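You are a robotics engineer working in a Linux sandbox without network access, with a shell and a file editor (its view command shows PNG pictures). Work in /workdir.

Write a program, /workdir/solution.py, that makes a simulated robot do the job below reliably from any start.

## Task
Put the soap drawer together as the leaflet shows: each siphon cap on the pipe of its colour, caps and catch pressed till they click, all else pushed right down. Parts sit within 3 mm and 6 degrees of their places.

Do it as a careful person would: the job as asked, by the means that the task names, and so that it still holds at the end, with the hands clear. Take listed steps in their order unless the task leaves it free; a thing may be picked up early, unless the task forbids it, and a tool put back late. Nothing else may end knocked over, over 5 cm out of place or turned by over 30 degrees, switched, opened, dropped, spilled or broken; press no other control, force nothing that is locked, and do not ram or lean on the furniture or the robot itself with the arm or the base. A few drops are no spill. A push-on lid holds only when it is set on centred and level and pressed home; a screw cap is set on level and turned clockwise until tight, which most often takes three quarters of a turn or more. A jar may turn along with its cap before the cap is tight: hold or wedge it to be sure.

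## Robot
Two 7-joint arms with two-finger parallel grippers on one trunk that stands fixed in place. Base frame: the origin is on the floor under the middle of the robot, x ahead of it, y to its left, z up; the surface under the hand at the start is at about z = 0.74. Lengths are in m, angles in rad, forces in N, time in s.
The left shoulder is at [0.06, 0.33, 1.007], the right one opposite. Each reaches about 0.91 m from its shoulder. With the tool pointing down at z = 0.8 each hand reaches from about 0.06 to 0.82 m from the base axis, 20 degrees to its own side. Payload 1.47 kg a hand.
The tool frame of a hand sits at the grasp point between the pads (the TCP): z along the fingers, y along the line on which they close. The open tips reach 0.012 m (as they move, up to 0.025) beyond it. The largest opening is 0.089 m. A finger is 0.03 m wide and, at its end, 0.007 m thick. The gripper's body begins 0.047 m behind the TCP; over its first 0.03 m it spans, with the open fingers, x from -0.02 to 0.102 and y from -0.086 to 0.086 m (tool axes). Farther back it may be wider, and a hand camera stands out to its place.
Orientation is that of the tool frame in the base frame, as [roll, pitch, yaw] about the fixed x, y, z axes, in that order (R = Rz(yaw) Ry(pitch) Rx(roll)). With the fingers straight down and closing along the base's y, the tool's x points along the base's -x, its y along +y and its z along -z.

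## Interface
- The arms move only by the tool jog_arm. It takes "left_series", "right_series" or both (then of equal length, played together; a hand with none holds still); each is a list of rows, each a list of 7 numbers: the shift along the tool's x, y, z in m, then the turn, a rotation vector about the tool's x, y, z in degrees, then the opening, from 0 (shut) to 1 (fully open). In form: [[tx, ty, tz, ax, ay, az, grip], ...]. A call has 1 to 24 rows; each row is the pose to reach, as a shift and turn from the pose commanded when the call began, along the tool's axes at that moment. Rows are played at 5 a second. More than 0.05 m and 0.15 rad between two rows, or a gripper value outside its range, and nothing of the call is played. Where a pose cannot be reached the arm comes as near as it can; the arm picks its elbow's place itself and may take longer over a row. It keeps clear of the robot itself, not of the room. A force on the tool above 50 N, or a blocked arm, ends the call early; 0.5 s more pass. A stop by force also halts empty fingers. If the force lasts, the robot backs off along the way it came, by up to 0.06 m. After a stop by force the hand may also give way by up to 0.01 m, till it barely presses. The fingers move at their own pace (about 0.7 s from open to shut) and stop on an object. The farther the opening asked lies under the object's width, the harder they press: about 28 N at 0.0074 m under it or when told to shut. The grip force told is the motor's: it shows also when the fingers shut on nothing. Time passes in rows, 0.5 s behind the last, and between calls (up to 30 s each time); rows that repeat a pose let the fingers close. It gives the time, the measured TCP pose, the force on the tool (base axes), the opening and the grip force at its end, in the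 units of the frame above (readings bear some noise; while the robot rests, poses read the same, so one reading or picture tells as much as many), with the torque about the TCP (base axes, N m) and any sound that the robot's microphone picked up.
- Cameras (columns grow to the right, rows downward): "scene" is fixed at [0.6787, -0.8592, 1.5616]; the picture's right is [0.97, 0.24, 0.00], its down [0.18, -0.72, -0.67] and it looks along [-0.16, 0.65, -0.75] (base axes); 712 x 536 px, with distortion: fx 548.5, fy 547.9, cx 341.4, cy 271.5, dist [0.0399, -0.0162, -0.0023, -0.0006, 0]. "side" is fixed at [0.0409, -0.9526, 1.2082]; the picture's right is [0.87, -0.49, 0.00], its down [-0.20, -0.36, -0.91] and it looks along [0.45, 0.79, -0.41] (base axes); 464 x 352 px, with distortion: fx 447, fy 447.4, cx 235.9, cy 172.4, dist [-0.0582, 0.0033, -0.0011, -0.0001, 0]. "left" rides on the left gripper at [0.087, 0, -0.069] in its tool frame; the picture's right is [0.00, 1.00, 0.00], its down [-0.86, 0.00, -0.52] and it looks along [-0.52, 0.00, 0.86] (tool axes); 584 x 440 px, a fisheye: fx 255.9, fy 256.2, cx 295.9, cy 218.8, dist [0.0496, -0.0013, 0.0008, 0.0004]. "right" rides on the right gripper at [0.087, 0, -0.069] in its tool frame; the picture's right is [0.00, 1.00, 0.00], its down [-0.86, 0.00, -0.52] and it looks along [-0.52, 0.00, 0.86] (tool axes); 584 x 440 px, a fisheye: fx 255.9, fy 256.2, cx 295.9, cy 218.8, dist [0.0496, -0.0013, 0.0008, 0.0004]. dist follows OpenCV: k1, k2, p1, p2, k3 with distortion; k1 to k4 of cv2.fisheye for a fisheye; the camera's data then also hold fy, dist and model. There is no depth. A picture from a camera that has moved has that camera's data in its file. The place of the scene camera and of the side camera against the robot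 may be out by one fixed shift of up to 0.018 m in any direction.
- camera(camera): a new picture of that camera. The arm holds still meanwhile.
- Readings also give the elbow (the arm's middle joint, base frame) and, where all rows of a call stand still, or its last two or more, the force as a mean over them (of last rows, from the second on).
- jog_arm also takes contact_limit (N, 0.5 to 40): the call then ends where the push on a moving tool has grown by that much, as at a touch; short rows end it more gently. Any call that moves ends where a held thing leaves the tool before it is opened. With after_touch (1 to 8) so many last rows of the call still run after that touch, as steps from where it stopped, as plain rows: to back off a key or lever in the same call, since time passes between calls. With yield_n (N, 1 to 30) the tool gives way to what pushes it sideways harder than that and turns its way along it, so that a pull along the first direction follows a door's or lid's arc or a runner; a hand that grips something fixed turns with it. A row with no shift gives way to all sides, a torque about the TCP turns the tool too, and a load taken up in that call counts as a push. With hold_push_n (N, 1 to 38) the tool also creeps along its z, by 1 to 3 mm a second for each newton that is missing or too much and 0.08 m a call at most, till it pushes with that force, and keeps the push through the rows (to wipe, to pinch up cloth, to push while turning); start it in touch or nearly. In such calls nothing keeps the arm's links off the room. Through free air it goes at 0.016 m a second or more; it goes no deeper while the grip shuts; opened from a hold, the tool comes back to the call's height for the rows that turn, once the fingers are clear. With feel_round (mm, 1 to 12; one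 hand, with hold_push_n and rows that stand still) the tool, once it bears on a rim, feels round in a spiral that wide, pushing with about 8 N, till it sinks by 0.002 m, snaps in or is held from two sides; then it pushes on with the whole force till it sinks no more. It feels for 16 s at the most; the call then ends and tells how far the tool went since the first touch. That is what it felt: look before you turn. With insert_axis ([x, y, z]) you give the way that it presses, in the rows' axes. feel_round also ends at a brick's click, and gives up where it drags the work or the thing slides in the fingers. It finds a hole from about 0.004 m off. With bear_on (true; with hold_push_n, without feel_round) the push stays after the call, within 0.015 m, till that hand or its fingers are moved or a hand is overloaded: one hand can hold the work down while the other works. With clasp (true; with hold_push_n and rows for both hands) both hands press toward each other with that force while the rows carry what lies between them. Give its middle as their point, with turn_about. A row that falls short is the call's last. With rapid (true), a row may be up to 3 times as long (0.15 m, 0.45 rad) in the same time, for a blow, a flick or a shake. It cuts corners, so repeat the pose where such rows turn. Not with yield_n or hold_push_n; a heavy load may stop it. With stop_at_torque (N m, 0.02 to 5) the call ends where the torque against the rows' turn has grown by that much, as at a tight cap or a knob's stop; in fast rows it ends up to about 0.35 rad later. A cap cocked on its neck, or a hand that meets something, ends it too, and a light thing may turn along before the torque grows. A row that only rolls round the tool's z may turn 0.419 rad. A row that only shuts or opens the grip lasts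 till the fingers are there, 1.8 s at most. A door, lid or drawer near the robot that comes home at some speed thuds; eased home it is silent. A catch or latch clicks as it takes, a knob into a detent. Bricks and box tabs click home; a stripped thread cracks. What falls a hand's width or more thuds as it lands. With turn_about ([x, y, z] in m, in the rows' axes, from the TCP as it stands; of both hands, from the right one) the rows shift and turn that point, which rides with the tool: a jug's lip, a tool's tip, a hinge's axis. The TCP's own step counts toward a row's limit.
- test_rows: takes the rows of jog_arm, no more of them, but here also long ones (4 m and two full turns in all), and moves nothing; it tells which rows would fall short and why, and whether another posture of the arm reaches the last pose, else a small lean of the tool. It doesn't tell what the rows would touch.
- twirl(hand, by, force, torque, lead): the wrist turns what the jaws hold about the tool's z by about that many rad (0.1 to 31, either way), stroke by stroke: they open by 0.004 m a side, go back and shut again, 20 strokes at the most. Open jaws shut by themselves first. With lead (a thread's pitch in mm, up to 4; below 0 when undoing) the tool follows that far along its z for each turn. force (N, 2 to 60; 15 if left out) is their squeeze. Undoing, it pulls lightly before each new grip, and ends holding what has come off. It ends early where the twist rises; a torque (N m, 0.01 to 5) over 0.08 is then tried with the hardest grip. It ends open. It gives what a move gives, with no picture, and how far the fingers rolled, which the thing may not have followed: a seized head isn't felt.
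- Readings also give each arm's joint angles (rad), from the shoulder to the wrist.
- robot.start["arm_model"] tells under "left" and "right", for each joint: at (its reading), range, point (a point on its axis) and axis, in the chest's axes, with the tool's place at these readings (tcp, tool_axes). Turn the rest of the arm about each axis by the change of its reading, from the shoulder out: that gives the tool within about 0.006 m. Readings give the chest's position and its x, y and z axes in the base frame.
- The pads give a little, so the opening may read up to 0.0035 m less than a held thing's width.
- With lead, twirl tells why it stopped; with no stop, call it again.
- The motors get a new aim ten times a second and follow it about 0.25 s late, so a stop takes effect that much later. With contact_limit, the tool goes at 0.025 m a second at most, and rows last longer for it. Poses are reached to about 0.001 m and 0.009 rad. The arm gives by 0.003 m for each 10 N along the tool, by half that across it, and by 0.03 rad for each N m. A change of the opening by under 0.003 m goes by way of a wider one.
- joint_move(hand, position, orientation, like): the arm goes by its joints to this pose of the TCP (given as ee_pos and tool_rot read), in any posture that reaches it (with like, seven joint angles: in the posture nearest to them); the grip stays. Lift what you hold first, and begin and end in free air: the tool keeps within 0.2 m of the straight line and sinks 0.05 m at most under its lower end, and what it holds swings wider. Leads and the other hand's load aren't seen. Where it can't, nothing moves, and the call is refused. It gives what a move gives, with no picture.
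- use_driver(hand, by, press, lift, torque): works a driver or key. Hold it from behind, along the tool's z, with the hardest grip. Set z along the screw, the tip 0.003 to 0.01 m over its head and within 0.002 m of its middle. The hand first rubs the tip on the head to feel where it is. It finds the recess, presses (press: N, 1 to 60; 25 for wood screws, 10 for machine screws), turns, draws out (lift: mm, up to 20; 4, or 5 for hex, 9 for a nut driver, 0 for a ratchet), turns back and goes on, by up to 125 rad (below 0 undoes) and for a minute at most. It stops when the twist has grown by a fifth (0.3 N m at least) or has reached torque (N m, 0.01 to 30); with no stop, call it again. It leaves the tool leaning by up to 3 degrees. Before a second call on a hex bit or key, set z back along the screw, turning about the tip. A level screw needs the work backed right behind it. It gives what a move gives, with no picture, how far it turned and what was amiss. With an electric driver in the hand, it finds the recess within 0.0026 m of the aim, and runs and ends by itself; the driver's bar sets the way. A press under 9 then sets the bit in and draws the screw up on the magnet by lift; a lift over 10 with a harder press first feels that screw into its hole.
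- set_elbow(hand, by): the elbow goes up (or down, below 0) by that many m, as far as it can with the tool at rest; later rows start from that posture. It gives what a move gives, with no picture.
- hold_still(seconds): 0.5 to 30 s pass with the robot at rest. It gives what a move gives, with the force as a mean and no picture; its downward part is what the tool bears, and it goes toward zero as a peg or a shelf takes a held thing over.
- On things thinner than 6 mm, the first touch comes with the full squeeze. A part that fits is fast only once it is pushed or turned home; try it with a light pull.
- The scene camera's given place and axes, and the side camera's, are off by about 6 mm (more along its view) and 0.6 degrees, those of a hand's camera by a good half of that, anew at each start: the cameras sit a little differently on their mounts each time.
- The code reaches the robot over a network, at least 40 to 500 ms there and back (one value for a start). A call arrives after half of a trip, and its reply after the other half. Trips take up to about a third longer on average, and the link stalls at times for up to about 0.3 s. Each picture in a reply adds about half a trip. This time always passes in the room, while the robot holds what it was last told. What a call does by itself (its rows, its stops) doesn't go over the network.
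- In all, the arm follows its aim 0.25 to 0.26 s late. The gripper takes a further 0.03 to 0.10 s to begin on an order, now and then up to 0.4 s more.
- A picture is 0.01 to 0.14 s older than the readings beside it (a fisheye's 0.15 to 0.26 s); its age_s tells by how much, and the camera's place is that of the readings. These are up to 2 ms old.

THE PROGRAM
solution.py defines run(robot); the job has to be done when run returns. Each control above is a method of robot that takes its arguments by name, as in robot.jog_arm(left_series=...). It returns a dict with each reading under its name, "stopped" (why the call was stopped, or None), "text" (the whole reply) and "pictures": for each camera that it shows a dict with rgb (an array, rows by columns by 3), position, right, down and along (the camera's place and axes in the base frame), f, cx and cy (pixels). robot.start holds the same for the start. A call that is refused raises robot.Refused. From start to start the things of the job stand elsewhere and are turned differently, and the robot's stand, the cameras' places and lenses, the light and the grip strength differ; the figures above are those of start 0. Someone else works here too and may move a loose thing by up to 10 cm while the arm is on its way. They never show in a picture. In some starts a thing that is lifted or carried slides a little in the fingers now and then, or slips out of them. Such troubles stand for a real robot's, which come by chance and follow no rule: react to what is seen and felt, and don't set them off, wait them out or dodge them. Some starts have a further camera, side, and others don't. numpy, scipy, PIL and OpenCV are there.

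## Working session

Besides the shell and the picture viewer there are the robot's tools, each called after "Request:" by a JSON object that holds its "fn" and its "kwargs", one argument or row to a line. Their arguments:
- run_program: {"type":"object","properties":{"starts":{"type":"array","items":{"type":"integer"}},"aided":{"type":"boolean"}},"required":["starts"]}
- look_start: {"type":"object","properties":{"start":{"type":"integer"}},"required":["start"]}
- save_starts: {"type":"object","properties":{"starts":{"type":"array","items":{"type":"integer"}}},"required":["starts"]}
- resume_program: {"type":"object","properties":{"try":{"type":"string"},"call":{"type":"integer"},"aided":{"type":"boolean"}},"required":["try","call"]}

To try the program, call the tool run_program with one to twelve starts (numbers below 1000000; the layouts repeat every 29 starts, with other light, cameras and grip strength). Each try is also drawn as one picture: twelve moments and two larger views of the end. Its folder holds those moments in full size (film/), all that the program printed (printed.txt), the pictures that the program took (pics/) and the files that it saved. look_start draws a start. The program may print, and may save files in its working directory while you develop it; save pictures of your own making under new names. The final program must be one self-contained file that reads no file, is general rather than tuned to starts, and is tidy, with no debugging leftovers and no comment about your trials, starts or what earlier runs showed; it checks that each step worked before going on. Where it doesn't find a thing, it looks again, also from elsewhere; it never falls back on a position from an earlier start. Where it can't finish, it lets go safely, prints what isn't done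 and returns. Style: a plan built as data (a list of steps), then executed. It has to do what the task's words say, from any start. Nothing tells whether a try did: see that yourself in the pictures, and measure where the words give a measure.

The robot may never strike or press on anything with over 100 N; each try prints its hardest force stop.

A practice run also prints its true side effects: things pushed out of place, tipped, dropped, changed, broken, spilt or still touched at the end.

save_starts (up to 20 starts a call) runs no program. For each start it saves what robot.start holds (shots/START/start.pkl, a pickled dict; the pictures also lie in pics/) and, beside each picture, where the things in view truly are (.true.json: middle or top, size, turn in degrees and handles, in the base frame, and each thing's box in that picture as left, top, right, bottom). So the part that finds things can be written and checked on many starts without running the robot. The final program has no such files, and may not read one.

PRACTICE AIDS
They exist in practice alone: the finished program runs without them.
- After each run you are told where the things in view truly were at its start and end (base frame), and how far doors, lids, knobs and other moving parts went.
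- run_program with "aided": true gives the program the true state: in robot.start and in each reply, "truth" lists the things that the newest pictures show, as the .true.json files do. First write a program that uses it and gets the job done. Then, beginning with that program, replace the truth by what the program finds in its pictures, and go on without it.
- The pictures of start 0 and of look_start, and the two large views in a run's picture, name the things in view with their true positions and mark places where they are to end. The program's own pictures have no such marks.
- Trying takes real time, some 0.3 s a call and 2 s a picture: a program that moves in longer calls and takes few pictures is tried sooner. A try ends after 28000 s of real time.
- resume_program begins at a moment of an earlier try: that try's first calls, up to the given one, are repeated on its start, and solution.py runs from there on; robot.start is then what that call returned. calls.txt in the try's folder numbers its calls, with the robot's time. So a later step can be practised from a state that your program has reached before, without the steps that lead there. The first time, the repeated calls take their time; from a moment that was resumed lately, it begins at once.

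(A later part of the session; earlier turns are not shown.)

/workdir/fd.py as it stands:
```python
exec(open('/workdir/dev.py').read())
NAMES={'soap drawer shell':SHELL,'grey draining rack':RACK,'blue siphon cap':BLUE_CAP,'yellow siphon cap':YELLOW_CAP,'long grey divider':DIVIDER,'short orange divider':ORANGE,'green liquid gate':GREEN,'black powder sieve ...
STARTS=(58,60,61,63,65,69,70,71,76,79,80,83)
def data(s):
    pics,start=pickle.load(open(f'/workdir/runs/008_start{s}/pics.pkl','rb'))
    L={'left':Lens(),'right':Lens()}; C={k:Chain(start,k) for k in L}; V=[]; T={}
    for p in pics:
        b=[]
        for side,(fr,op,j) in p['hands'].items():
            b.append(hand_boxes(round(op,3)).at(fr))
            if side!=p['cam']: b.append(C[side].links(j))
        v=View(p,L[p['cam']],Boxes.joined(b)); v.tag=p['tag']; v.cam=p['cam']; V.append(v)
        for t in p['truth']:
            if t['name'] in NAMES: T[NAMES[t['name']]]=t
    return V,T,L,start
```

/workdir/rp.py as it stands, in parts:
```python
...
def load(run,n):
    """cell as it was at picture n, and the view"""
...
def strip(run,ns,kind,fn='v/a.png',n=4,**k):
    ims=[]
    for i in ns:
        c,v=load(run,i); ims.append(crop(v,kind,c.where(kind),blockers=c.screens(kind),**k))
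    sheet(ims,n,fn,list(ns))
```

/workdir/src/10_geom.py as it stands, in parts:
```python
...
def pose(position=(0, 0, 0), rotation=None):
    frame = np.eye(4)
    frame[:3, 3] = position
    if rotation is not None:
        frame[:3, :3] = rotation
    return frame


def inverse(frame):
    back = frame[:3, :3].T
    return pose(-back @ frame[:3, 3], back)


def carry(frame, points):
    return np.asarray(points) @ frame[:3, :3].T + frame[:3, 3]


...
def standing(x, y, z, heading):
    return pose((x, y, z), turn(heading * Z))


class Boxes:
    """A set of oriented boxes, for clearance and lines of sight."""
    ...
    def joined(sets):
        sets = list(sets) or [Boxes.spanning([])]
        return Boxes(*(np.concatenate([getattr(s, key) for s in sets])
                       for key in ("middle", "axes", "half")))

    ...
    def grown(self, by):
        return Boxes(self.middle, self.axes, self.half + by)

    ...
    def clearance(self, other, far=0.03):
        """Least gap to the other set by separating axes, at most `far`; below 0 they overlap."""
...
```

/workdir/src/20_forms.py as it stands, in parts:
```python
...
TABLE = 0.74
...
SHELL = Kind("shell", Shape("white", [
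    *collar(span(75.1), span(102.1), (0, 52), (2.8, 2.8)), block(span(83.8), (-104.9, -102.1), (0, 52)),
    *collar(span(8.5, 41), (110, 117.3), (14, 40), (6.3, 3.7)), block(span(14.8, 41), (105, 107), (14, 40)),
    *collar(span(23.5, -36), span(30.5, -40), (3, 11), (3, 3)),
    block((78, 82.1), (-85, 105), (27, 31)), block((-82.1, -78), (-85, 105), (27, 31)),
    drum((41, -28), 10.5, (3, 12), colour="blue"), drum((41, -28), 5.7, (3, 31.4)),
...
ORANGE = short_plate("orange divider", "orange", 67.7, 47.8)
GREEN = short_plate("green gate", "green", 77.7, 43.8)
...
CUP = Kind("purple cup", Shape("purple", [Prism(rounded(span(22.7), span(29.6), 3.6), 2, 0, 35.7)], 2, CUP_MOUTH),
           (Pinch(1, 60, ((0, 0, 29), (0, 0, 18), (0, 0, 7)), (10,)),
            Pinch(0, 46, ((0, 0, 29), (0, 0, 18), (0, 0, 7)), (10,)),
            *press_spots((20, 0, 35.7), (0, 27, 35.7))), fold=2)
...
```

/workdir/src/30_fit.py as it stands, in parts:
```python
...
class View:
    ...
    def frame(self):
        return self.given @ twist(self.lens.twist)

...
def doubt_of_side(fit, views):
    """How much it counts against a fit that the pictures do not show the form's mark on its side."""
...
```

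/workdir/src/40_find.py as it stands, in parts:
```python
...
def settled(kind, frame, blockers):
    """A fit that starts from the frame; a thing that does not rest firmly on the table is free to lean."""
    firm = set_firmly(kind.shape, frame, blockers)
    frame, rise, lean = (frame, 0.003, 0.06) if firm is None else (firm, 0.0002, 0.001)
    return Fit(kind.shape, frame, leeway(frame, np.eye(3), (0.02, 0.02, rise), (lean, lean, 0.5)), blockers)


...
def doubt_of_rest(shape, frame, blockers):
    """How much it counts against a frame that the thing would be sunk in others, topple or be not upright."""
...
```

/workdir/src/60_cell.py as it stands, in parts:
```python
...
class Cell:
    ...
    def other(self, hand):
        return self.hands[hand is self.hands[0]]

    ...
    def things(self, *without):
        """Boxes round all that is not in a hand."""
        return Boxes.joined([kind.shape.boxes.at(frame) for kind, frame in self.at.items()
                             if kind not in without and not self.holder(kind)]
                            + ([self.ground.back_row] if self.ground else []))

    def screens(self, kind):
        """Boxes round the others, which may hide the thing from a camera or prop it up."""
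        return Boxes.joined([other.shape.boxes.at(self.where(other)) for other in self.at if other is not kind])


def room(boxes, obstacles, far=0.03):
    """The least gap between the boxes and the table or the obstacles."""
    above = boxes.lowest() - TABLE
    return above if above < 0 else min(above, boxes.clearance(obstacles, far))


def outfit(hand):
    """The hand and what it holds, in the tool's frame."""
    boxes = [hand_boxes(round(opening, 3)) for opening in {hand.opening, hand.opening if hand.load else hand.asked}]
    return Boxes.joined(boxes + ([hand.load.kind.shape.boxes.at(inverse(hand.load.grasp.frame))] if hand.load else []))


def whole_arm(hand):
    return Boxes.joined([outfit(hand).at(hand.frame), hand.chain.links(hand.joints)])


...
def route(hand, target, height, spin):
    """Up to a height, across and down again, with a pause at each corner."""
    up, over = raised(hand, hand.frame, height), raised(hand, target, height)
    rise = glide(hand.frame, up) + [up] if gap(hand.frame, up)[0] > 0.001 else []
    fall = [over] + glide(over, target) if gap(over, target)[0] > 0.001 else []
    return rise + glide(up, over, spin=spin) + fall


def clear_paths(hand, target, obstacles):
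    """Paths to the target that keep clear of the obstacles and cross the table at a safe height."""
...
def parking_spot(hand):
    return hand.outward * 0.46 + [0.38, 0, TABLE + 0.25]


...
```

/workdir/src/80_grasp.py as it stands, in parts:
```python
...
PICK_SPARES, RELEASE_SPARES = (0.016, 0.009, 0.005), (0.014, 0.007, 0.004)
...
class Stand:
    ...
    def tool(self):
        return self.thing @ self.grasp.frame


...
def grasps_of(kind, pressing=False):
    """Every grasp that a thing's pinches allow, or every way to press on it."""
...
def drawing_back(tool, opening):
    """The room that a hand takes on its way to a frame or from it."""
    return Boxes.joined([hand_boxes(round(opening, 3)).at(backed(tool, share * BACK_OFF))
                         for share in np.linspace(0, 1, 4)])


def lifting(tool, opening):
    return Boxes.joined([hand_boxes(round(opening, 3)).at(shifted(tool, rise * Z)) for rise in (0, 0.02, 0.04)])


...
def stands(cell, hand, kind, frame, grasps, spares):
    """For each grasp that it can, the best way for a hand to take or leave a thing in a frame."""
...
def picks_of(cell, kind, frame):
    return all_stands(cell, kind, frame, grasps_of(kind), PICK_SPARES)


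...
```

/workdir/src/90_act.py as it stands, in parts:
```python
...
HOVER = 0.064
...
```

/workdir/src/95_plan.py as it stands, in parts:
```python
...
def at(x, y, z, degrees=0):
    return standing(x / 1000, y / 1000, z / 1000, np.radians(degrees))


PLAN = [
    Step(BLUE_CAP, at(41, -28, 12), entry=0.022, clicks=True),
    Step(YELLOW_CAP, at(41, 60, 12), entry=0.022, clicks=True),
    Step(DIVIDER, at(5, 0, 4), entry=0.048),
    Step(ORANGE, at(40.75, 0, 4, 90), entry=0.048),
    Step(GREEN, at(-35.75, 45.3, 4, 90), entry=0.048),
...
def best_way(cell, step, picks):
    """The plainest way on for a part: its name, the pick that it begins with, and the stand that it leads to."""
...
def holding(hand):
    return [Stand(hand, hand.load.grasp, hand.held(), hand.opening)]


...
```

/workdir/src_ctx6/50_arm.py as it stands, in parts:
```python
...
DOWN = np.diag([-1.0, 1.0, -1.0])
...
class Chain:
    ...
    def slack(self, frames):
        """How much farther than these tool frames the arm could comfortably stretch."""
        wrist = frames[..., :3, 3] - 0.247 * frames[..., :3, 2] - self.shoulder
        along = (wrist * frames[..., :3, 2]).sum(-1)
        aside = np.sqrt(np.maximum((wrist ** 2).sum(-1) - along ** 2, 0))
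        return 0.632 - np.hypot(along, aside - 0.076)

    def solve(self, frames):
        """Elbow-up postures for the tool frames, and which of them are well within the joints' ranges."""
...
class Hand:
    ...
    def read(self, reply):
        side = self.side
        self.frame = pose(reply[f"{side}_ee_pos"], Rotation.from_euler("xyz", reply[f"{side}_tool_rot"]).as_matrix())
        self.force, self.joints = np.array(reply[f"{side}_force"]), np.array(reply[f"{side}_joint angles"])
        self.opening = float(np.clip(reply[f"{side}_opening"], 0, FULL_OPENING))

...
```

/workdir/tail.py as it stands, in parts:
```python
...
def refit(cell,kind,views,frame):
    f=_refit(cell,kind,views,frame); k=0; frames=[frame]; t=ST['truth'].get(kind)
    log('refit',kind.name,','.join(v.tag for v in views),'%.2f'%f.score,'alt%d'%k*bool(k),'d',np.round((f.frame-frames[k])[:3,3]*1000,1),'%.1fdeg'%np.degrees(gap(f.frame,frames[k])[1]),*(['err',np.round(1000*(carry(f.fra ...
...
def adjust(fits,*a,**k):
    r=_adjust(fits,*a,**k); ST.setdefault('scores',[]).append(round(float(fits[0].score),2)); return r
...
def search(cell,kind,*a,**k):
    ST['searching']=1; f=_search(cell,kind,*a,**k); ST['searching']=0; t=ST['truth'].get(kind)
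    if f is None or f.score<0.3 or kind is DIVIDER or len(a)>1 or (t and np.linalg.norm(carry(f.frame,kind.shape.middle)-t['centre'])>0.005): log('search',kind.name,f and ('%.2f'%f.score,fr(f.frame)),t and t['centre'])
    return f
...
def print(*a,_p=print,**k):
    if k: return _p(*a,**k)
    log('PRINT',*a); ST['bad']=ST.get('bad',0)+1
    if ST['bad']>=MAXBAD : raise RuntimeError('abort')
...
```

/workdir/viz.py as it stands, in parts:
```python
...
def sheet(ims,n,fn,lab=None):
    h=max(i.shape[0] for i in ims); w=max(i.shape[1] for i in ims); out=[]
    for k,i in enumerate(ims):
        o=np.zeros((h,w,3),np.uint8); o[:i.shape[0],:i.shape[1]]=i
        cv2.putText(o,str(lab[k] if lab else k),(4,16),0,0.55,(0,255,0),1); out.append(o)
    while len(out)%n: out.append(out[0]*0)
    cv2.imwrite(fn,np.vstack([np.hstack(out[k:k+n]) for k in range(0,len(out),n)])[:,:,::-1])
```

```bash
cd /workdir && cat > q12.py <<'E'
import pickle,glob,numpy as np
np.set_printoptions(precision=1,suppress=True,linewidth=250)
for d in sorted(glob.glob('runs/019_*')):
    S=pickle.load(open(d+'/start.pkl','rb'))
    for side in ('right','left'):
        J=[pickle.load(open(f,'rb'))[2]['hands'][side]['joints'][0] for f in sorted(glob.glob(d+'/p???.pkl'))]
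        J=[j for k,j in enumerate(J) if k==0 or abs(j-J[k-1])>0.05]
        if side=='right' or np.abs(J).max()>1.2: print(d[-3:],side[0],np.array(S[side+'_joint angles'][:3]),' '.join('%.1f'%j for j in J))
E
python q12.py
```

```text
175 r [ 1.6 -0.8 -1. ] 0.7 0.5 0.1 0.6 0.8 1.0 0.6 0.4 0.6 0.4 0.7 0.4 0.6 0.4 0.8 0.1 0.5 0.4 0.9 0.4 0.5 0.4 1.5 0.5 0.7 1.1 0.7 0.8 0.3 0.4 0.6 0.8 0.1 0.1 -0.0 0.5 -0.2 0.4 -0.1 0.1 -0.2 0.3 -0.2
175 l [ 1.1 -0.4 -0.4] 0.5 0.4 -0.1 -0.3 0.1 -0.1 0.3 -0.2 0.1 0.0 0.6 -0.1 0.0 0.2 -0.4 -0.6 -0.7 -1.2 -0.6 -0.3 -1.0 -0.4 -1.2 -1.4 -2.2 -2.0 -2.2 -1.9 -1.9 -2.2 -2.1 -2.0 -2.3 -2.2 -2.0 -2.2 -2.4 -2.3 -2.1 -2.3 -2.6 -0.1 -0.3 0.1 0.0 -0.6 -0.2 0.1 -0.2 0.3 0.0 0.3 0.3 0.1 0.5 -0.2 -0.1 -1.1 -1.7
177 r [ 1.4 -0.6 -0.8] 0.6 0.4 -0.0 0.2 0.9 0.8 0.3 0.8 0.9 0.7 0.6 0.4 0.2 0.4 0.4 0.6 0.3 0.5 0.3 0.1 0.2 0.1 0.5 0.6 -0.1 0.3 -0.1 0.4 0.3 0.4 0.6 0.5 -0.1 0.2 -0.1 0.2 0.5 0.1 0.4 0.1 0.5 0.1 0.7 0.1 0.4 0.1 0.4 0.2 0.4 0.2 0.4 0.2
177 l [ 1.3 -0.2 -0.7] 0.8 0.6 0.2 0.2 -0.0 0.4 0.0 0.1 0.6 -0.3 0.1 -0.3 0.1 -0.3 0.1 -0.2 0.3 -0.7 -0.2 -0.6 -0.2 -0.6 -0.1 -0.6 -0.2 0.2 0.1 0.0 -0.1 0.1 -0.2 0.8 -0.2 0.2 0.3 0.4 -0.1 0.2 0.6 0.4 0.2 0.1 -0.8 0.0 -0.8 0.1 0.1 0.3 -0.0 -1.6 -0.2 -1.1 -0.4 -0.3 -0.1 -1.0 0.0 -0.1 -0.8 -0.2 -1.0 -0.4 0.0 -0.1
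178 r [ 1.3 -0.2 -1.1] 0.5 0.4 0.2 -0.2 0.2 0.4 0.8 0.2 0.0 0.6 0.0 0.6 0.7 0.4 0.3 0.4 0.3 0.3 0.5 0.2 0.3 0.5 0.3 -0.0 0.7 0.6 0.3 -0.1 0.3 0.2 0.4 0.3 0.5 0.3 0.2 0.3 0.4 0.7 0.2 0.4 0.1 -0.4 -0.1 0.4 -0.1 0.2 0.5 0.1 0.2 0.6 0.4 0.3 0.1 -0.1 -0.2 0.3 0.4 0.2
178 l [ 1.1 -0.4 -0.4] 0.5 0.4 -0.0 -0.3 0.4 -0.1 -0.4 0.1 -2.2 -0.3 0.1 -2.2 -0.5 -2.3 -1.9 -2.2 -1.9 -1.2 -2.4 -0.6 -2.4 -0.6 -0.7 -1.1 0.3 -2.1 -0.5 -1.1 -0.8 0.1 -2.2 -1.4 -2.4 -2.1 -1.5 -0.8 -0.8 -2.3 -1.6 -2.3 -1.1 -2.2
180 r [ 1.4 -0.6 -0.8] 0.6 0.4 -0.0 0.4 0.6 0.9 0.5 0.2 0.5 0.2 1.1 0.1 0.5 0.2 0.5 0.2 0.9 1.1 1.1 1.2 0.8 2.0 0.9 2.4 0.8 2.5 2.5 2.5 2.4 2.4 2.3 2.2
183 r [ 1.4 -0.4 -0.9] 0.5 0.5 0.3 -0.1 0.3 -0.1 0.5 -0.1 -0.6 -0.3 -0.6 -0.3 -0.2 0.1 -0.2 0.2 -0.6 -0.2 -0.0 0.1 0.5 -0.4 -0.0 -0.4 -0.1 -0.4 0.1 0.2 0.4 -0.3 0.3 -0.3 0.0 -0.3 -0.0 0.4 -0.6 -0.3 0.2 0.1 -0.0 -0.4 0.2 -0.3
184 r [ 1.4 -0.6 -0.8] 0.5 0.4 -0.0 0.1 -0.1 0.4 0.0 -0.5 0.3 -0.5 -0.2 -0.1 0.1 -0.6 -0.4 -0.3 -0.0 -0.8 -0.2 -0.6 -0.3 0.1 -0.2 -2.5 -2.1 -2.0 -2.0 -1.1 -0.7 -0.4 0.3 -0.5 -0.9 -0.2 -0.0 -0.4 -0.6 -0.4 0.1 0.0 -0.2 -0.1 -0.4 -0.0 -0.3 0.6 -0.0 -0.1 -0.2 -0.1 -0.3 0.1 0.6 0.1
184 l [ 1.1 -0.4 -0.4] 0.5 0.3 -0.1 -0.3 0.4 0.0 -0.3 0.9 0.3 1.0 0.8 0.4 0.8 0.9 0.5 0.8 0.7 1.0 0.2 1.1 0.3 0.6 0.4 1.3 1.5 2.0 2.6 1.6 0.9 0.6 0.8 0.6 1.2 1.0 0.9 1.0 1.1 1.0 0.6 1.2 1.8 0.6 0.8 1.4 1.4
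187 r [ 1.4 -0.6 -0.7] 0.6 0.4 -0.0 0.4 0.6 0.9 0.4 0.1 0.5 0.4 0.9 0.8 0.7 0.6 0.4 0.6 0.7 0.1 0.3 0.2 0.7 -0.0 0.7 0.5 -0.1 0.6 0.4 0.5 0.2 0.0 0.6 0.5 0.8 0.2 0.6 0.8 0.4 0.3 0.4 0.3 0.4 0.3 0.6 0.5 0.5 0.3 -0.0 -0.2 0.6 0.7 0.6 0.7
188 r [ 1.  -0.4 -0.4] 0.3 0.2 0.1 -0.3 0.1 0.5 0.6 0.2 -0.1 0.1 -0.1 0.0 0.5 0.3 0.2 0.3 0.5 0.3 -0.2 0.1 -0.0 0.5 -0.0 0.8 0.9 1.8 2.2 1.6 0.8 0.9 0.7 0.9 0.7 0.6 0.4 0.8 0.7 0.2 0.4 1.1 1.1 0.5 0.6 0.7 0.4 0.3 0.7 0.1
188 l [ 0.7 -0.3 -0.3] 0.2 0.1 -0.3 -0.5 -0.1 0.4 0.7 0.2 0.6 0.4 -0.2 0.2 -0.2 0.1 0.4 0.3 -0.2 0.0 0.3 0.6 0.1 0.2 -0.0 0.5 -0.1 -0.1 0.1 -0.4 0.1 0.0 0.2 -0.3 -0.1 0.3 0.1 -0.8 -0.6 -0.2 -0.5 -2.4 -1.9 -2.6 -2.2 -2.5 -2.0 -2.5 -1.5 -0.6 0.1 -0.0
193 r [ 1.3 -0.7 -0.7] 0.7 0.5 0.4 -0.0 0.2 0.5 0.1 -0.1 -0.5 -0.0 0.1 0.4 -0.1 0.2 0.1 0.5 0.4 -0.1
197 r [ 1.5 -0.4 -0.9] 0.6 0.5 0.4 -0.1 0.4 0.9 0.5 0.2 0.9 0.2 0.5 0.2 0.5 0.2 0.4 0.3 0.5 0.3 0.4 0.8 0.4 0.9 0.4 1.5 0.5 0.7 0.3 0.5 0.4 0.8 0.5 0.6 -0.1 0.2 0.5 0.4 -0.3 0.4 -0.3 0.0 -0.3 -0.0 -0.3 0.5 -0.1
198 r [ 1.5 -0.4 -0.9] 0.6 0.4 -0.0 0.3 0.1 -0.1 0.2 -0.8 -0.3 -0.1 0.1 -0.1 -0.6 -0.3 -0.6 -0.3 -0.1 0.4 0.5 0.0 0.4 -0.0 0.2 0.3 0.7 0.2 0.5 0.6 0.3 0.6 0.1 -0.2 0.4 0.5 0.5 -0.0 -0.2 0.2 -0.6 0.1 -0.7 -0.4 -0.6 -0.4 -0.1 0.1 0.7
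198 l [ 0.7 -0.3 -0.3] 0.2 0.1 -0.3 -0.4 0.1 0.5 -0.1 -0.0 0.1 0.3 -0.4 0.3 0.3 -0.1 -0.2 -0.0 0.4 0.2 -0.3 -0.4 -1.4 -2.2 -2.4 -0.6 -1.0 -0.4 -0.6 0.1 -2.2 -1.2 -0.4 -0.1 0.1 -0.4 -0.2 -0.5 -0.1 -0.5 -0.1 -0.5 0.2 0.4 0.1 0.3 0.3 -0.4
200 r [ 1.9 -0.7 -1.5] 0.7 0.6 0.4 0.0 0.4 0.4 0.5 0.2 0.6 0.5 0.6 0.9 0.7 0.6 0.4 0.8 0.8 0.5 0.8 0.6 1.0 1.0 0.6 1.1 0.9 0.2 0.7 0.3 0.4 0.5 0.0 0.4 0.2 0.2 -0.2 0.3 0.8 0.5 0.2 0.7 0.8 0.4 0.0 -0.2 0.6 0.8 0.4 -0.2 0.0 0.5 0.2 -0.1 -0.0 0.4 0.1 0.5
```

```bash
cd /workdir && cat > q10.py <<'E'
exec(open('/workdir/rp.py').read())
c,v=load('019_start197',77); step=PLAN[8]; h=c.hands[0]
name,_,place=best_way(c,step,holding(h)); print(name,place.cost)
seat=inverse(c.at[SHELL])@place.thing
target=c.at[SHELL]@pose((HOVER-seat[2,3])*Z)@seat@h.load.grasp.frame
print(target.round(3),h.frame.round(3))
o=c.other(h); o.frame=pose(parking_spot(o),DOWN); o.joints=o.chain.solve(o.frame)[0][0]
ob=Boxes.joined([c.things(), whole_arm(c.other(h)).grown(0.005)])
print('room',room(outfit(h).at(target),ob), 'back row',outfit(h).at(target).clearance(c.ground.back_row), h.chain.slack(target))
print(len(list(clear_paths(h,target,ob))))
for hgt in TABLE+np.arange(0.1,0.42,0.06):
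    p=route(h,target,hgt,None); print(round(hgt,2),[int(1000*room(outfit(h).at(f),ob)) for f in p])
E
python q10.py; for x in "177 182" "177 213" "175 380" "180 140" "183 178" "197 371"; do set -- $x; echo "-- $x"; grep -B4 -m1 -E "^ *$2 .*unwind" runs/019_start$1/log.txt | cut -c1-200; done
```

```text
carry 0.21698592363154443
[[-0.973 -0.098  0.211  0.684]
 [-0.096  0.995  0.02   0.065]
 [-0.212 -0.001 -0.977  0.849]
 [ 0.     0.     0.     1.   ]] [[-0.825 -0.565  0.002  0.631]
 [-0.565  0.825  0.003  0.33 ]
 [-0.003  0.002 -1.     1.022]
 [ 0.     0.     0.     1.   ]]
room 0.00402833922444118 back row 0.00402833922444118 0.06947864553731542
0
0.84 [30, 30, 25, 9, 6, 7, 4, 4]
0.9 [30, 30, 30, 22, 8, 5, 4, 4, 4, 4]
0.96 [30, 30, 30, 30, 30, 30, 29, 29, 4, 4, 4]
1.02 [30, 30, 30, 30, 30, 30, 29, 29, 29, 8, 4, 4]
1.08 [30, 30, 30, 30, 30, 30, 30, 30, 30, 30, 30, 30, 30, 4, 4, 4]
1.14 [30, 30, 30, 30, 30, 30, 30, 30, 30, 30, 30, 30, 30, 30, 30, 13, 8, 4]
-- 177 182
 171   279    opening 0.0 -> 48.2 F [ 0.3 -0.9  0.5]
 172   281   hand_over left [r w3 o19 t44 c0.00]
 182   290    gauge l36,r37,r39 0.57 [0.54, 0.57, 0.57, 0.57] 0.57 [-1.5 -0.6 -1.7] r[-0.   0.1 -0.4] err [ 1.  0. -1.]
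 182   290    seize long grey divider [r w3 o19 t44 c0.00]
 182   290     unwind right
-- 177 213
 203   317     refit shell r41 0.84  d [ 0.5 -0.5 -0. ] 0.0deg err [-0. -1. -0.]
 203   317   hand_over left [r w3 o19 t44 c0.00]
 213   326    gauge l42,r43,r45 0.56 [0.54, 0.56, 0.56, 0.56] 0.56 [-0.9 -0.6  0.3] r[-0.1  0.5 -0.1] err [ 1.  1. -1.]
 213   326    seize long grey divider [r w3 o19 t44 c0.00]
 213   326     unwind right
-- 175 380
 368   640    refit purple cup r70,r69 0.72  d [ 0.   0.5 -0. ] 0.0deg err [ 1.  2. -0.]
 371   644    feel 5.0 True left [0.3 0.1 0.6] F [ 0.2  0.7 -0.7]
 372   646    opening 0.0 -> 60.1 F [-0.1 -0.2 -0.2]
 373   648   insert purple cup [r w60 o74 t0 c0.00]
 380   662    unwind left
-- 180 140
 137   265  carry_out
 137   265   locate long grey divider
 140   272    refit long grey divider l29 0.75  d [ 0.  -0.  -0.1] 0.1deg err [0. 1. 0.]
 140   272   seize long grey divider [l w48 o57 t12 c0.73] True
 140   272    unwind left
-- 183 178
 166   294    opening 0.0 -> 48.1 F [ 0.1 -0.4  0.3]
 167   296   hand_over left [r w3 o19 t45 c0.00]
 178   311    gauge l37,r38,r40 0.63 [0.63, 0.64, 0.63, 0.64] 0.64 [-0.1 -0.8 -0.4] r[-0.8 -0.3 -0.1] err [ 1. -0. -0.]
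 178   311    seize long grey divider [r w3 o19 t46 c0.00]
 178   311     unwind right
-- 197 371
 361   638    refit purple cup r63,r62 0.68  d [ 1.3 -0.1 -0. ] 0.4deg err [ 1. -0. -0.]
 365   643    feel 5.0 True left [ 0.7 -0.2 -0.9] F [-0.5 -0.1 -0.8]
 368   646    opening 0.0 -> 59.7 F [-1.1  0.3  0.3]
 369   648   insert purple cup [r w60 o74 t12 c0.10]
 371   651    unwind right
```

```bash
cd /workdir && awk '$1>=182 && $1<=232' runs/019_start177/log.txt | cut -c1-190; echo ...; awk '$1>=478' runs/019_start177/log.txt | cut -c1-190
```

```text
 182   290    gauge l36,r37,r39 0.57 [0.54, 0.57, 0.57, 0.57] 0.57 [-1.5 -0.6 -1.7] r[-0.   0.1 -0.4] err [ 1.  0. -1.]
 182   290    seize long grey divider [r w3 o19 t44 c0.00]
 182   290     unwind right
 187   297      ~ set_elbow None {'right hand out of reach, approached as far as the arm can': 'row 1'}
 192   303     gauge r40 0.55 [0.55, 0.55, 0.55, 0.56] 0.56 [ 0.2  0.1 -0.4] r[0.2 0.1 0.1] err [ 1.  0. -1.]
 192   303     gauge r40,r37,r39 0.56 [0.56, 0.56, 0.56, 0.57] 0.57 [ 0.8  0.4 -0.7] r[-0.  -0.   0.3] err [ 0.  0. -1.]
 195   308     feel 5.0 True left [ 1.1 -0.5  0.4] F [ 0.1  0.5 -0.5]
 198   310     opening 0.0 -> 8.7 F [-1.2  2.   1.2]
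 199   311     opening 19.0 -> 19.1 F [-0.3 -0.9 -0.1]
 200   314     TROUBLE the fingers did not get hold of the long grey divider
 200   314    TROUBLE the fingers did not get hold of the long grey divider
 200   314   PRINT long grey divider: the fingers did not get hold of the long grey divider
 200   314   regroup
 200   314    locate shell
 203   317     refit shell r41 0.84  d [ 0.5 -0.5 -0. ] 0.0deg err [-0. -1. -0.]
 203   317   hand_over left [r w3 o19 t44 c0.00]
 213   326    gauge l42,r43,r45 0.56 [0.54, 0.56, 0.56, 0.56] 0.56 [-0.9 -0.6  0.3] r[-0.1  0.5 -0.1] err [ 1.  1. -1.]
 213   326    seize long grey divider [r w3 o19 t44 c0.00]
 213   326     unwind right
 216   331      ~ set_elbow None {'right hand out of reach, approached as far as the arm can': 'row 1'}
 221   337     gauge r46 0.52 [0.52, 0.52, 0.52, 0.54] 0.54 [ 0.  -0.2  0.1] r[-0.2  0.3  0. ] err [ 1.  1. -1.]
 221   337     gauge r46,r43,r45 0.55 [0.55, 0.55, 0.55, 0.55] 0.55 [ 0.8  0.2 -0.3] r[-0.2  0.2  0.3] err [-0.  0. -1.]
 224   342     feel 5.0 True left [-0.5 -0.7 -0.6] F [ 0.  -0.5 -0.2]
 226   344     opening 0.0 -> 3.0 F [-0.9  0.2  0.3]
 227   345    opening 60.0 -> 59.6 F [ 0.3  0.  -0.3]
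 230   350   insert long grey divider [r w3 o17 t12 c0.13]
...
 481   749    refit purple cup l86 0.56  d [ 0.5  0.4 -0. ] 0.1deg err [ 1.  1. -0.]
 481   749    refit purple cup l86,r85 0.62  d [ 0.3  0.2 -0.1] 0.1deg err [ 1.  0. -0.]
 483   752    feel 5.0 True left [-2.3  0.6 -0. ] F [ 0.6 -0.5  0.2]
 486   755    opening 0.0 -> 60.4 F [ 0.5 -0.5  0. ]
 487   757   insert purple cup [l w60 o74 t0 c0.00]
 489   759    ~ jog_arm stopped in row 10 (left hand): the held thing left the tool; the commanded pose is now the measured one {'heard': 'thud'}
 489   759    TROUBLE the purple cup slipped out of the fingers
 489   759   PRINT purple cup: the purple cup slipped out of the fingers
 489   759   regroup
 489   759    locate shell
 494   769     refit shell r87 0.71  d [ 0.5 -0.5  0.1] 0.1deg err [ 0. -1.  0.]
 494   769   inspect purple cup
 502   782    refit shell l88,l89 0.73  d [0.  0.3 0. ] 0.2deg err [ 0. -0.  0.]
 502   782    refit purple cup l88,l89 0.00  d [0. 0. 0.] 0.0deg err [109.  12.   4.]
 502   782   => seen False off [ 1.3  1.6 -0.3] r[  0.3   0.1 179.9] [ 2.08 -0.32  0.24]
 502   782   locate purple cup
 505   784    refit purple cup l90 0.00  d [0. 0. 0.] 0.0deg err [109.  12.   4.]
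 508   789    refit purple cup l90,l91 0.00  d [0. 0. 0.] 0.0deg err [109.  12.   4.]
 508   789    search purple cup ('0.39', '[548.6  36.8 762.7] r[ 65.6  71.6 -65.6]') [0.544, 0.016, 0.758]
 511   794    refit purple cup l91,l92 0.44  d [-6.4  0.6 -0. ] 0.4deg err [-0.  4.  5.]
 511   794   seize purple cup [l w38 o50 t0 c-0.02] False
 514   806    refit purple cup l93 0.50  d [ 8.8 -0.1  0. ] 0.2deg err [9. 4. 5.]
 514   806    TROUBLE the purple cup has moved
 514   806   PRINT purple cup: the purple cup has moved
 514   806   regroup
 515   808    locate shell
 520   816     refit shell r94 0.86  d [-0.  -0.7  0. ] 0.0deg err [ 0. -1.  0.]
 520   816   locate purple cup
 523   820    refit purple cup l95 0.61  d [-7.3 -3.9 -8.8] 9.1deg err [ 2. -0. -1.]
 528   830    refit purple cup l95,l96 0.54  d [-1.2  0.1 -0.5] 1.9deg err [ 0. -0. -2.]
 528   830   seize purple cup [l w39 o51 t0 c-0.01] False
 531   840    refit purple cup l97 0.43  d [ 6.5 -0.6  3. ] 5.5deg err [ 7. -0.  3.]
 531   840    TROUBLE the purple cup has moved
 531   840   PRINT purple cup: the purple cup has moved
 531   840   regroup
 532   842    locate shell
 537   850     refit shell r98 0.84  d [-0.4 -0.1 -0. ] 0.0deg err [-0. -1. -0.]
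 537   850   locate purple cup
 542   859    refit purple cup l99 0.48  d [-6.   1.9 -2.6] 7.5deg err [ 1.  1. -2.]
 546   866    refit purple cup l99,l100 0.57  d [-1.1 -0.4  3. ] 7.3deg err [-1.  1. -1.]
 546   866   seize purple cup [l w38 o50 t0 c-0.02] False
 549   877    refit purple cup l101 0.51  d [17.7  1.3 12.5] 0.7deg err [17.  2. 11.]
 549   877    TROUBLE the purple cup has moved
 549   877   PRINT purple cup: the purple cup has moved
 549   877   regroup
 550   878    locate shell
 555   887     refit shell r102 0.85  d [0.2 0.4 0. ] 0.0deg err [-0. -1.  0.]
 555   887   locate purple cup
 560   895    refit purple cup l103 0.43  d [-12.6   2.6  -7.9] 0.6deg err [4. 5. 3.]
 560   895   seize purple cup [l w38 o50 t0 c-0.02] False
 563   906    refit purple cup l104 0.51  d [ 4.6 -0.8  1.3] 0.7deg err [9. 4. 5.]
 563   906    refit purple cup l104,l103 0.45  d [2.  0.1 1.2] 0.7deg err [7. 5. 5.]
 566   910    feel 5.0 False left [-0.5 -0.6  9.1] F [-0.6 -0.9  1.2]
 567   912    TROUBLE the fingers did not get hold of the purple cup
 567   912   PRINT purple cup: the fingers did not get hold of the purple cup
 567   912   regroup
 567   912    locate shell
 572   920     refit shell r105 0.86  d [-0.   0.5  0. ] 0.1deg err [-0. -0.  0.]
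 572   920   locate purple cup
 575   924    refit purple cup l106 0.34  d [-6.3 -2.   0. ] 0.2deg err [0. 3. 5.]
 581   935    refit purple cup l106,l107 0.44  d [ 0.2 -3.4 -0.2] 0.8deg err [ 1. -1.  4.]
 581   935   seize purple cup [l w39 o51 t0 c-0.01] False
 584   946    refit purple cup l108 0.54  d [8.4 0.  0.2] 1.0deg err [ 9. -1.  5.]
 584   946    TROUBLE the purple cup has moved
 584   946   PRINT purple cup: the purple cup has moved
 584   946  ABORT
 584   946  cpu 231.630163709
```

```bash
cd /workdir && cat > q13.py <<'E'
exec(open('/workdir/rp.py').read())
ims=[]
for n in (90,91,92,93,95,96):
    c,v=load('019_start177',n); t=c.truth.get(CUP); print(n,t and (t['centre'],t.get('tilt'),t['yaw']))
    ims.append((v.rgb*255).astype(np.uint8))
sheet(ims,3,'v/a.png',[90,91,92,93,95,96])
E
python q13.py
```

```text
90 ([0.544, 0.016, 0.758], 0, 95.0)
91 ([0.544, 0.016, 0.758], 0, 95.0)
92 ([0.544, 0.016, 0.758], 0, 95.0)
93 ([0.544, 0.016, 0.758], 0, 95.0)
95 ([0.544, 0.016, 0.758], 0, 95.0)
96 ([0.544, 0.016, 0.758], 0, 95.0)
```

View /workdir/v/a.png

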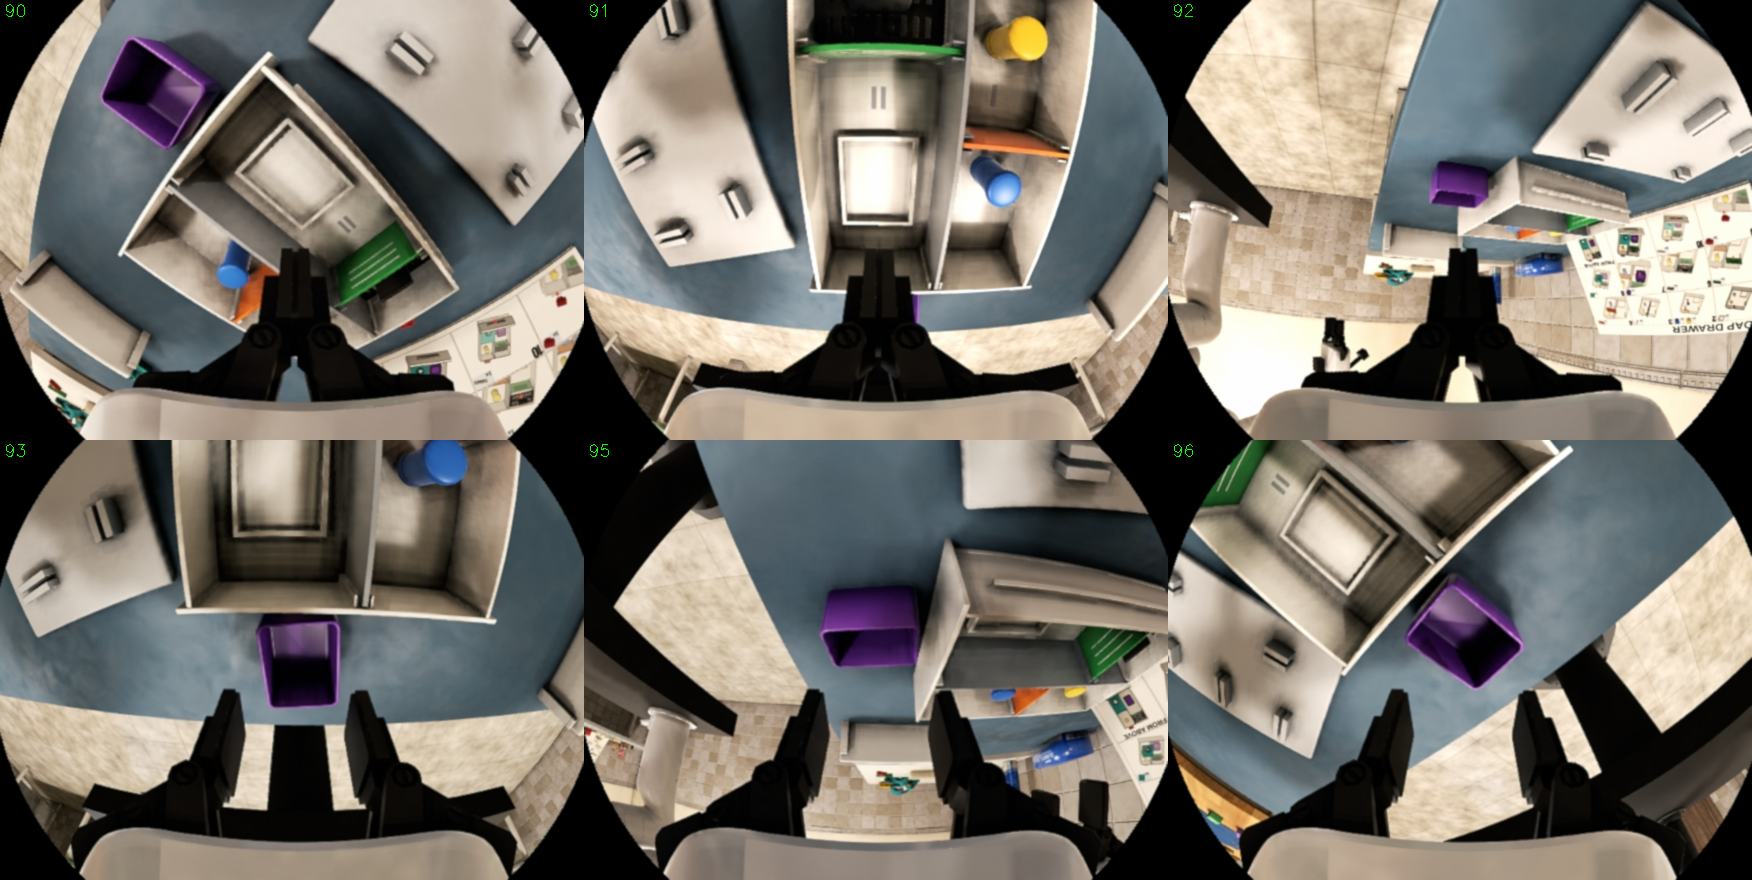

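```bash
cd /workdir && cat > q13.py <<'E'
exec(open('/workdir/rp.py').read())
L={n:load('019_start177',n) for n in (90,91,92,93,95,96)}
c=L[91][0]
for ns in ((90,91),(90,91,92),(95,96)):
    V=[L[n][1] for n in ns]; c=L[ns[-1]][0]; t=time.time()
    f=search(c,CUP,V,0.14); print(ns,'%.2f'%f.score,carry(f.frame,CUP.shape.middle),f.frame[2,:3],'%.0fs'%(time.time()-t))
    T=standing(0.544,0.016,TABLE,np.radians(95))
    g=refit(c,CUP,V[-2:],T); print('  true start %.2f'%g.score,carry(g.frame,CUP.shape.middle))
    fit=settled(CUP,T,c.screens(CUP)); adjust([fit],V,(6,4,2.5,1.5)); print('  plain %.2f'%fit.score,doubt_of_side(fit,V),doubt_of_rest(CUP.shape,fit.frame,fit.blockers))
E
python q13.py
```

```text
(90, 91) 0.39 [0.55  0.019 0.763] [-1. -0. -0.] 1s
  true start 0.63 [0.544 0.016 0.758]
  plain 0.43 0.0 0.0
(90, 91, 92) 0.61 [0.544 0.016 0.758] [0. 0. 1.] 2s
  true start 0.70 [0.545 0.015 0.758]
  plain 0.59 0.0 0.0
(95, 96) 0.43 [0.545 0.016 0.758] [ 0. -0.  1.] 2s
  true start 0.56 [0.544 0.016 0.758]
  plain 0.42 0.0 0.0
```

```bash
cd /workdir && awk '$1>=200 && $1<=290' runs/019_start175/log.txt | cut -c1-170; echo; awk '$1>=134 && $1<=180' runs/019_start178/log.txt | cut -c1-170 | head -24; echo;  awk '$1>=196 && $1<=240' runs/019_start197/log.txt | cut -c1-170 | head -24
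```

```text
 202   349    refit shell l39,l40 0.65  d [-2.2 -0.  -0.1] 0.2deg err [-1. -0.  0.]
 202   349    refit long grey divider l39,l40 0.51  d [-0.6 -0.3  0.7] 0.6deg err [-0. -0.  1.]
 202   349   => seen True off [ 0.3 -0.5 -0. ] r[-0.1 -0.4 -0.2] [ 0.5  -0.02  0.5 ]
 202   349  ==== DONE long grey divider
 202   349  carry_out
 202   349   locate orange divider
 205   353    refit orange divider l41 0.63  d [-2.3  0.5  2. ] 1.8deg err [-1. -1. -1.]
 205   353    FLIP orange divider 0.63 -> 0.73
 208   359    refit orange divider l41,l42 0.73  d [0.5 0.2 0.7] 1.7deg err [-1. -0.  0.]
 208   359   seize orange divider [l w3 o19 t0 c0.12] True
 212   371    refit orange divider l43 0.85  d [ 0.4 -0.8  0.1] 1.2deg err [-1. -1.  0.]
 212   371    refit orange divider l43,l41,l42 0.77  d [ 0.2 -0.   0.2] 0.7deg err [-1. -0.  0.]
 215   376    feel 5.0 True left [ 0.3 -0.2 -1.3] F [-0.7 -0.3  0.5]
 217   378    opening 0.0 -> 2.9 F [-0.3 -0.1  0.2]
 218   380   insert orange divider [l w3 o10 t0 c0.06]
 224   388    refit shell l44,r45 0.67  d [ 0.7 -0.6 -0.1] 0.1deg err [-0. -1.  0.]
 224   388    gauge l44,r45 0.65 [0.65, 0.66, 0.66, 0.66] 0.66 [ 0.2 -0.2  0.4] r[ 0.1  0.  -0.3] err [-0.  0.  1.]
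 225   390    feel 5.0 True left [0.1 0.2 0.6] F [ 0.8 -0.2 -0.4] z55.8
 233   403    feel 5.0 False left [-0.1 -0.1  2.2] F [-0.2  0.4 -0.3] z4.4
 234   405    push 10.0  F [-1.9  2.3  9.3] tool [499.3  24.8 804.2] z4.3
 235   407    push 1.0  F [ 0.   0.8 -0.2] tool [499.   24.7 804.3] z4.4
 236   408    opening 10.0 -> 10.0 F [0.4 0.8 0.9]
 237   411   clicked False
 237   411   inspect orange divider
 245   425    refit shell l46,l47 0.73  d [-0.5 -0.2 -0.2] 0.2deg err [-0. -0.  0.]
 245   425    refit orange divider l46,l47 0.55  d [ 1.  -0.1  0.4] 1.1deg err [-0. -0.  1.]
 245   425   => seen True off [ 0.7 -0.  -0.1] r[ 0.9 -0.6  0.3] [ 0.63 -0.13  1.13]
 245   425  ==== DONE orange divider
 245   425  carry_out
 245   425   locate green gate
 248   429    refit green gate l48 0.50  d [ 0.3 -4.7 -2.5] 1.4deg err [  0.  -1. -11.]
 248   429    FLIP green gate 0.50 -> 0.49
 251   435    refit green gate l48,l49 0.58  d [-0.7  0.4 -0.6] 0.5deg err [ -0.  -0. -11.]
 251   435   seize green gate [l w3 o19 t0 c0.12] True
 254   442    refit green gate l50 0.67  d [  0.9 -11.8   1.1] 0.9deg err [  0. -12. -10.]
 254   442    TROUBLE the green gate has moved
 254   442   PRINT green gate: the green gate has moved
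 254   442   regroup
 255   444    locate shell
 258   449     refit shell l51 0.71  d [-0.4  0.4 -0.1] 0.0deg err [-1.  0.  0.]
 258   449   locate green gate
 261   453    refit green gate l52 0.39  d [-7.5 -4.9  1.9] 1.0deg err [ -7. -17.  -8.]
 261   453   seize green gate [l w3 o19 t0 c0.00] True
 264   460    refit green gate l53 0.57  d [ 6.8 14.6 -0. ] 0.0deg err [-0. -2. -8.]
 264   460    TROUBLE the green gate has moved
 264   460   PRINT green gate: the green gate has moved
 264   460   regroup
 265   462    locate shell
 268   467     refit shell l54 0.72  d [ 0.1 -0.3  0. ] 0.0deg err [-1.  0.  0.]
 268   467   locate green gate
 271   472    refit green gate l55 0.55  d [-0.6  2.4  0. ] 0.7deg err [-1.  0. -8.]
 271   472   seize green gate [l w3 o19 t0 c0.00] True
 274   478    refit green gate l56 0.76  d [ 0.3 -3.8  0. ] 0.5deg err [-0. -4. -8.]
 274   478    refit green gate l56,l55 0.68  d [-2.3  0.3  0.1] 0.5deg err [-3.  0. -8.]
 278   484    feel 5.0 True left [ 1.8  0.3 -0.2] F [ 0.5 -0.1  0.4]
 281   487    opening 0.0 -> 2.8 F [-0.2  0.1 -0.8]
 282   489   insert green gate [l w3 o17 t0 c0.00]
 290   506    refit shell l57,r58 0.72  d [ 0.9 -0.1 -0. ] 0.1deg err [0. 0. 0.]
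 290   506    gauge l57,r58 0.70 [0.38, 0.66, 0.66, 0.7] 0.7 [-0.8  0.3 -6.9] r[0.1 0.1 0. ] err [ 1. -0. -1.]

 135   241    refit shell r27,r28 0.67  d [-0.4 -0.1 -0.1] 0.1deg err [-0. -1.  0.]
 135   241    refit yellow cap r27,r28 0.65  d [ 0.2  0.1 -0.8] 1.2deg err [-1. -1. -1.]
 135   241   => seen True off [-0.   0.3 -1.2] r[  0.3   0.1 -61.6] [ 0.25 -1.2   0.26]
 135   241  ==== DONE yellow cap
 135   241  carry_out
 135   241   locate long grey divider
 138   245    refit long grey divider l29 0.73  d [-1.1  1.4 -1.9] 1.9deg err [-0.  1. -0.]
 138   245    FLIP long grey divider 0.73 -> 0.75
 141   248    refit long grey divider l29,l30 0.66  d [ 1.2 -1.6 -2.2] 3.6deg err [ 1. -0. -1.]
 141   248   seize long grey divider [l w48 o57 t15 c0.75] True
 144   253    refit long grey divider l31 0.57  d [-1.  -2.8 -1.7] 0.1deg err [-0. -3. -3.]
 144   253    refit long grey divider l31,l29,l30 0.62  d [-0.2 -0.8 -0.8] 0.4deg err [ 0. -1. -2.]
 147   258    feel 5.0 True left [ 1.1  0.2 -0.2] F [ 0.  -0.1  0.2]
 149   260    opening 0.0 -> 48.2 F [-0.9 -0.2  1.8]
 150   262   hand_over left [r w3 o19 t45 c0.00]
 161   279    gauge l32,r33,r35 0.57 [0.51, 0.57, 0.57, 0.57] 0.57 [ 0.8 -0.4 -1.8] r[-0.5  0.1  0.2] err [ 0. -1. -0.]
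 161   279    seize long grey divider [r w3 o19 t46 c0.00]
 164   283     gauge r36 0.41 [0.41, 0.42, 0.41, 0.4, 0.03, 0.06] 0.42 [-0.3 -0.6  0.2] r[-0.3 -0.1 -0.1] err [ 1. -1.  0.]
 164   283     gauge r36,r33,r35 0.57 [0.57, 0.56, 0.56, 0.56] 0.57 [ 0.7  0.1 -0.3] r[-0.2 -0.1  0.1] err [-0. -1.  0.]
 167   289     feel 5.0 True left [-0.7  0.3  0.9] F [ 0.3 -0.3  0.1]
 169   291     opening 0.0 -> 2.6 F [-0.2  0.1  0.3]
 170   293    opening 60.0 -> 59.9 F [-0.1 -0.6 -0.1]
 173   301   insert long grey divider [r w3 o17 t0 c0.00]
 179   310    refit shell r37,l38 0.63  d [-0.4  0.6 -0. ] 0.1deg err [-1.  0. -0.]

 204   351    refit shell l38,l39 0.56  d [-1.  -0.4 -0.3] 0.6deg err [-0. -0.  0.]
 204   351    refit long grey divider l38,l39 0.33  d [ 0.3  0.4 -0.1] 0.6deg err [-0.  1.  0.]
 204   351   => seen True off [ 0.3  0.4 -0.2] r[-0.  -0.2 -0.3] [ 0.46 -0.21  0.37]
 204   351  ==== DONE long grey divider
 204   351  carry_out
 204   351   locate orange divider
 207   355    refit orange divider l40 0.78  d [-3.4 -1.4  3.1] 2.1deg err [ 0. -0. -1.]
 210   361    refit orange divider l40,l41 0.77  d [0.3 0.3 1. ] 1.1deg err [ 0. -0. -0.]
 210   361   seize orange divider [l w3 o19 t12 c0.11] True
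 214   372    refit orange divider l42 0.82  d [-0.   1.   0.1] 0.9deg err [-0.  1. -0.]
 214   372    refit orange divider l42,l40,l41 0.80  d [-0.1  0.2  0.2] 0.7deg err [-0.  0. -0.]
 216   375    feel 5.0 True left [ 0.2 -0.4 -0.4] F [-0.2 -0.2  0.1]
 217   377    opening 0.0 -> 3.0 F [-0.6 -0.1 -0.1]
 218   378   set_aside left
 218   378    put_down [l w3 o17 t0 c0.08]
 221   391     feel 2.5 False left [-0.2 -0.3  3.3] F [0.3 0.1 0.4] z6.3
 222   392     opening 17.0 -> 16.8 F [-0.2  1.  -0.5]
 223   394   locate orange divider
 228   403    refit orange divider r43 0.53  d [ 7.2 -1.2 -4. ] 11.2deg err [ 1. -2.  2.]
 228   403   seize orange divider [l w3 o19 t11 c0.10] True
 233   415    refit orange divider l44 0.62  d [ 0.2  1.1 -2.2] 1.2deg err [ 0. -0. -0.]
 233   415    refit orange divider l44,r43 0.59  d [ 0.3  0.4 -2.2] 1.2deg err [ 1. -1. -0.]
 237   420    feel 5.0 True left [ 0.9  0.4 -0.1] F [-0.1  0.1  0. ]
 239   422    opening 0.0 -> 2.8 F [0.3 0.9 0.2]
```

```bash
cd /workdir && cat > q14.py <<'E'
exec(open('/workdir/rp.py').read())
strip('019_start175',(48,49,50,52,53,55,56),GREEN,size=(430,330),pad=30)
c,v=load('019_start197',42); K=ORANGE; step=PLAN[3]
picks=picks_of(c,K,c.at[K]); name,pick,place=best_way(c,step,picks); print(name,pick.cost,place.cost,place.opening,place.grasp.frame.round(3))
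ob=c.things(K)
for op in (0.017,0.010,0.007): print(op,room(drawing_back(place.tool,op),ob),room(lifting(place.tool,0.003),ob))
goal=c.at[SHELL]@step.place
for h in c.hands:
    print([(round(s.cost,2),round(s.opening,3),round(np.degrees(np.arccos(-s.tool[2,2]))),s.grasp.frame[:3,3].round(3).tolist()) for s in stands(c,h,K,goal,grasps_of(K),RELEASE_SPARES)[:12:2]])
print(c.hands[0].chain.slack(place.tool),c.hands[0].chain.solve(place.tool))
print(inverse(c.at[SHELL])@place.tool, drawing_back(place.tool,0.01).clearance(c.ground.back_row))
E
python q14.py
```

```text
carry 0.10722519122275077 0.34846004460466345 0.007 [[ 0.     1.    -0.     0.   ]
 [ 0.978  0.    -0.208  0.009]
 [-0.208  0.    -0.978  0.058]
 [ 0.     0.     0.     1.   ]]
0.017 -0.0008886909214731922 0.001347844929149444
0.01 0.0008995882297419284 0.001347844929149444
0.007 0.0010639851757868902 0.001347844929149444
[(np.float64(0.28), 0.01, 12, [0.0, -0.001, 0.062]), (np.float64(0.28), 0.01, 12, [0.0, 0.001, 0.062]), (np.float64(0.29), 0.01, 12, [0.0, 0.009, 0.062]), (np.float64(0.35), 0.007, 12, [0.0, 0.009, 0.058]), (np.float64(0.36), 0.007, 0, [0.0, 0.0, 0.059]), (np.float64(0.38), 0.007, 0, [0.0, 0.008, 0.059])]
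[(np.float64(0.28), 0.01, 12, [0.0, -0.001, 0.062]), (np.float64(0.29), 0.01, 12, [0.0, 0.009, 0.062]), (np.float64(0.33), 0.01, 12, [0.0, 0.001, 0.062]), (np.float64(0.35), 0.007, 12, [0.0, 0.009, 0.058]), (np.float64(0.35), 0.01, 0, [0.0, 0.008, 0.059]), (np.float64(0.36), 0.007, 0, [0.0, 0.0, 0.059])]
0.09552413435150597 (array([[ 0.604,  0.651, -0.039,  1.597, -0.165,  1.03 , -0.812]]), array([ True]))
[[ 0.978  0.    -0.208  0.05 ]
 [-0.    -1.     0.    -0.   ]
 [-0.208  0.    -0.978  0.062]
 [ 0.     0.     0.     1.   ]] 0.03
```

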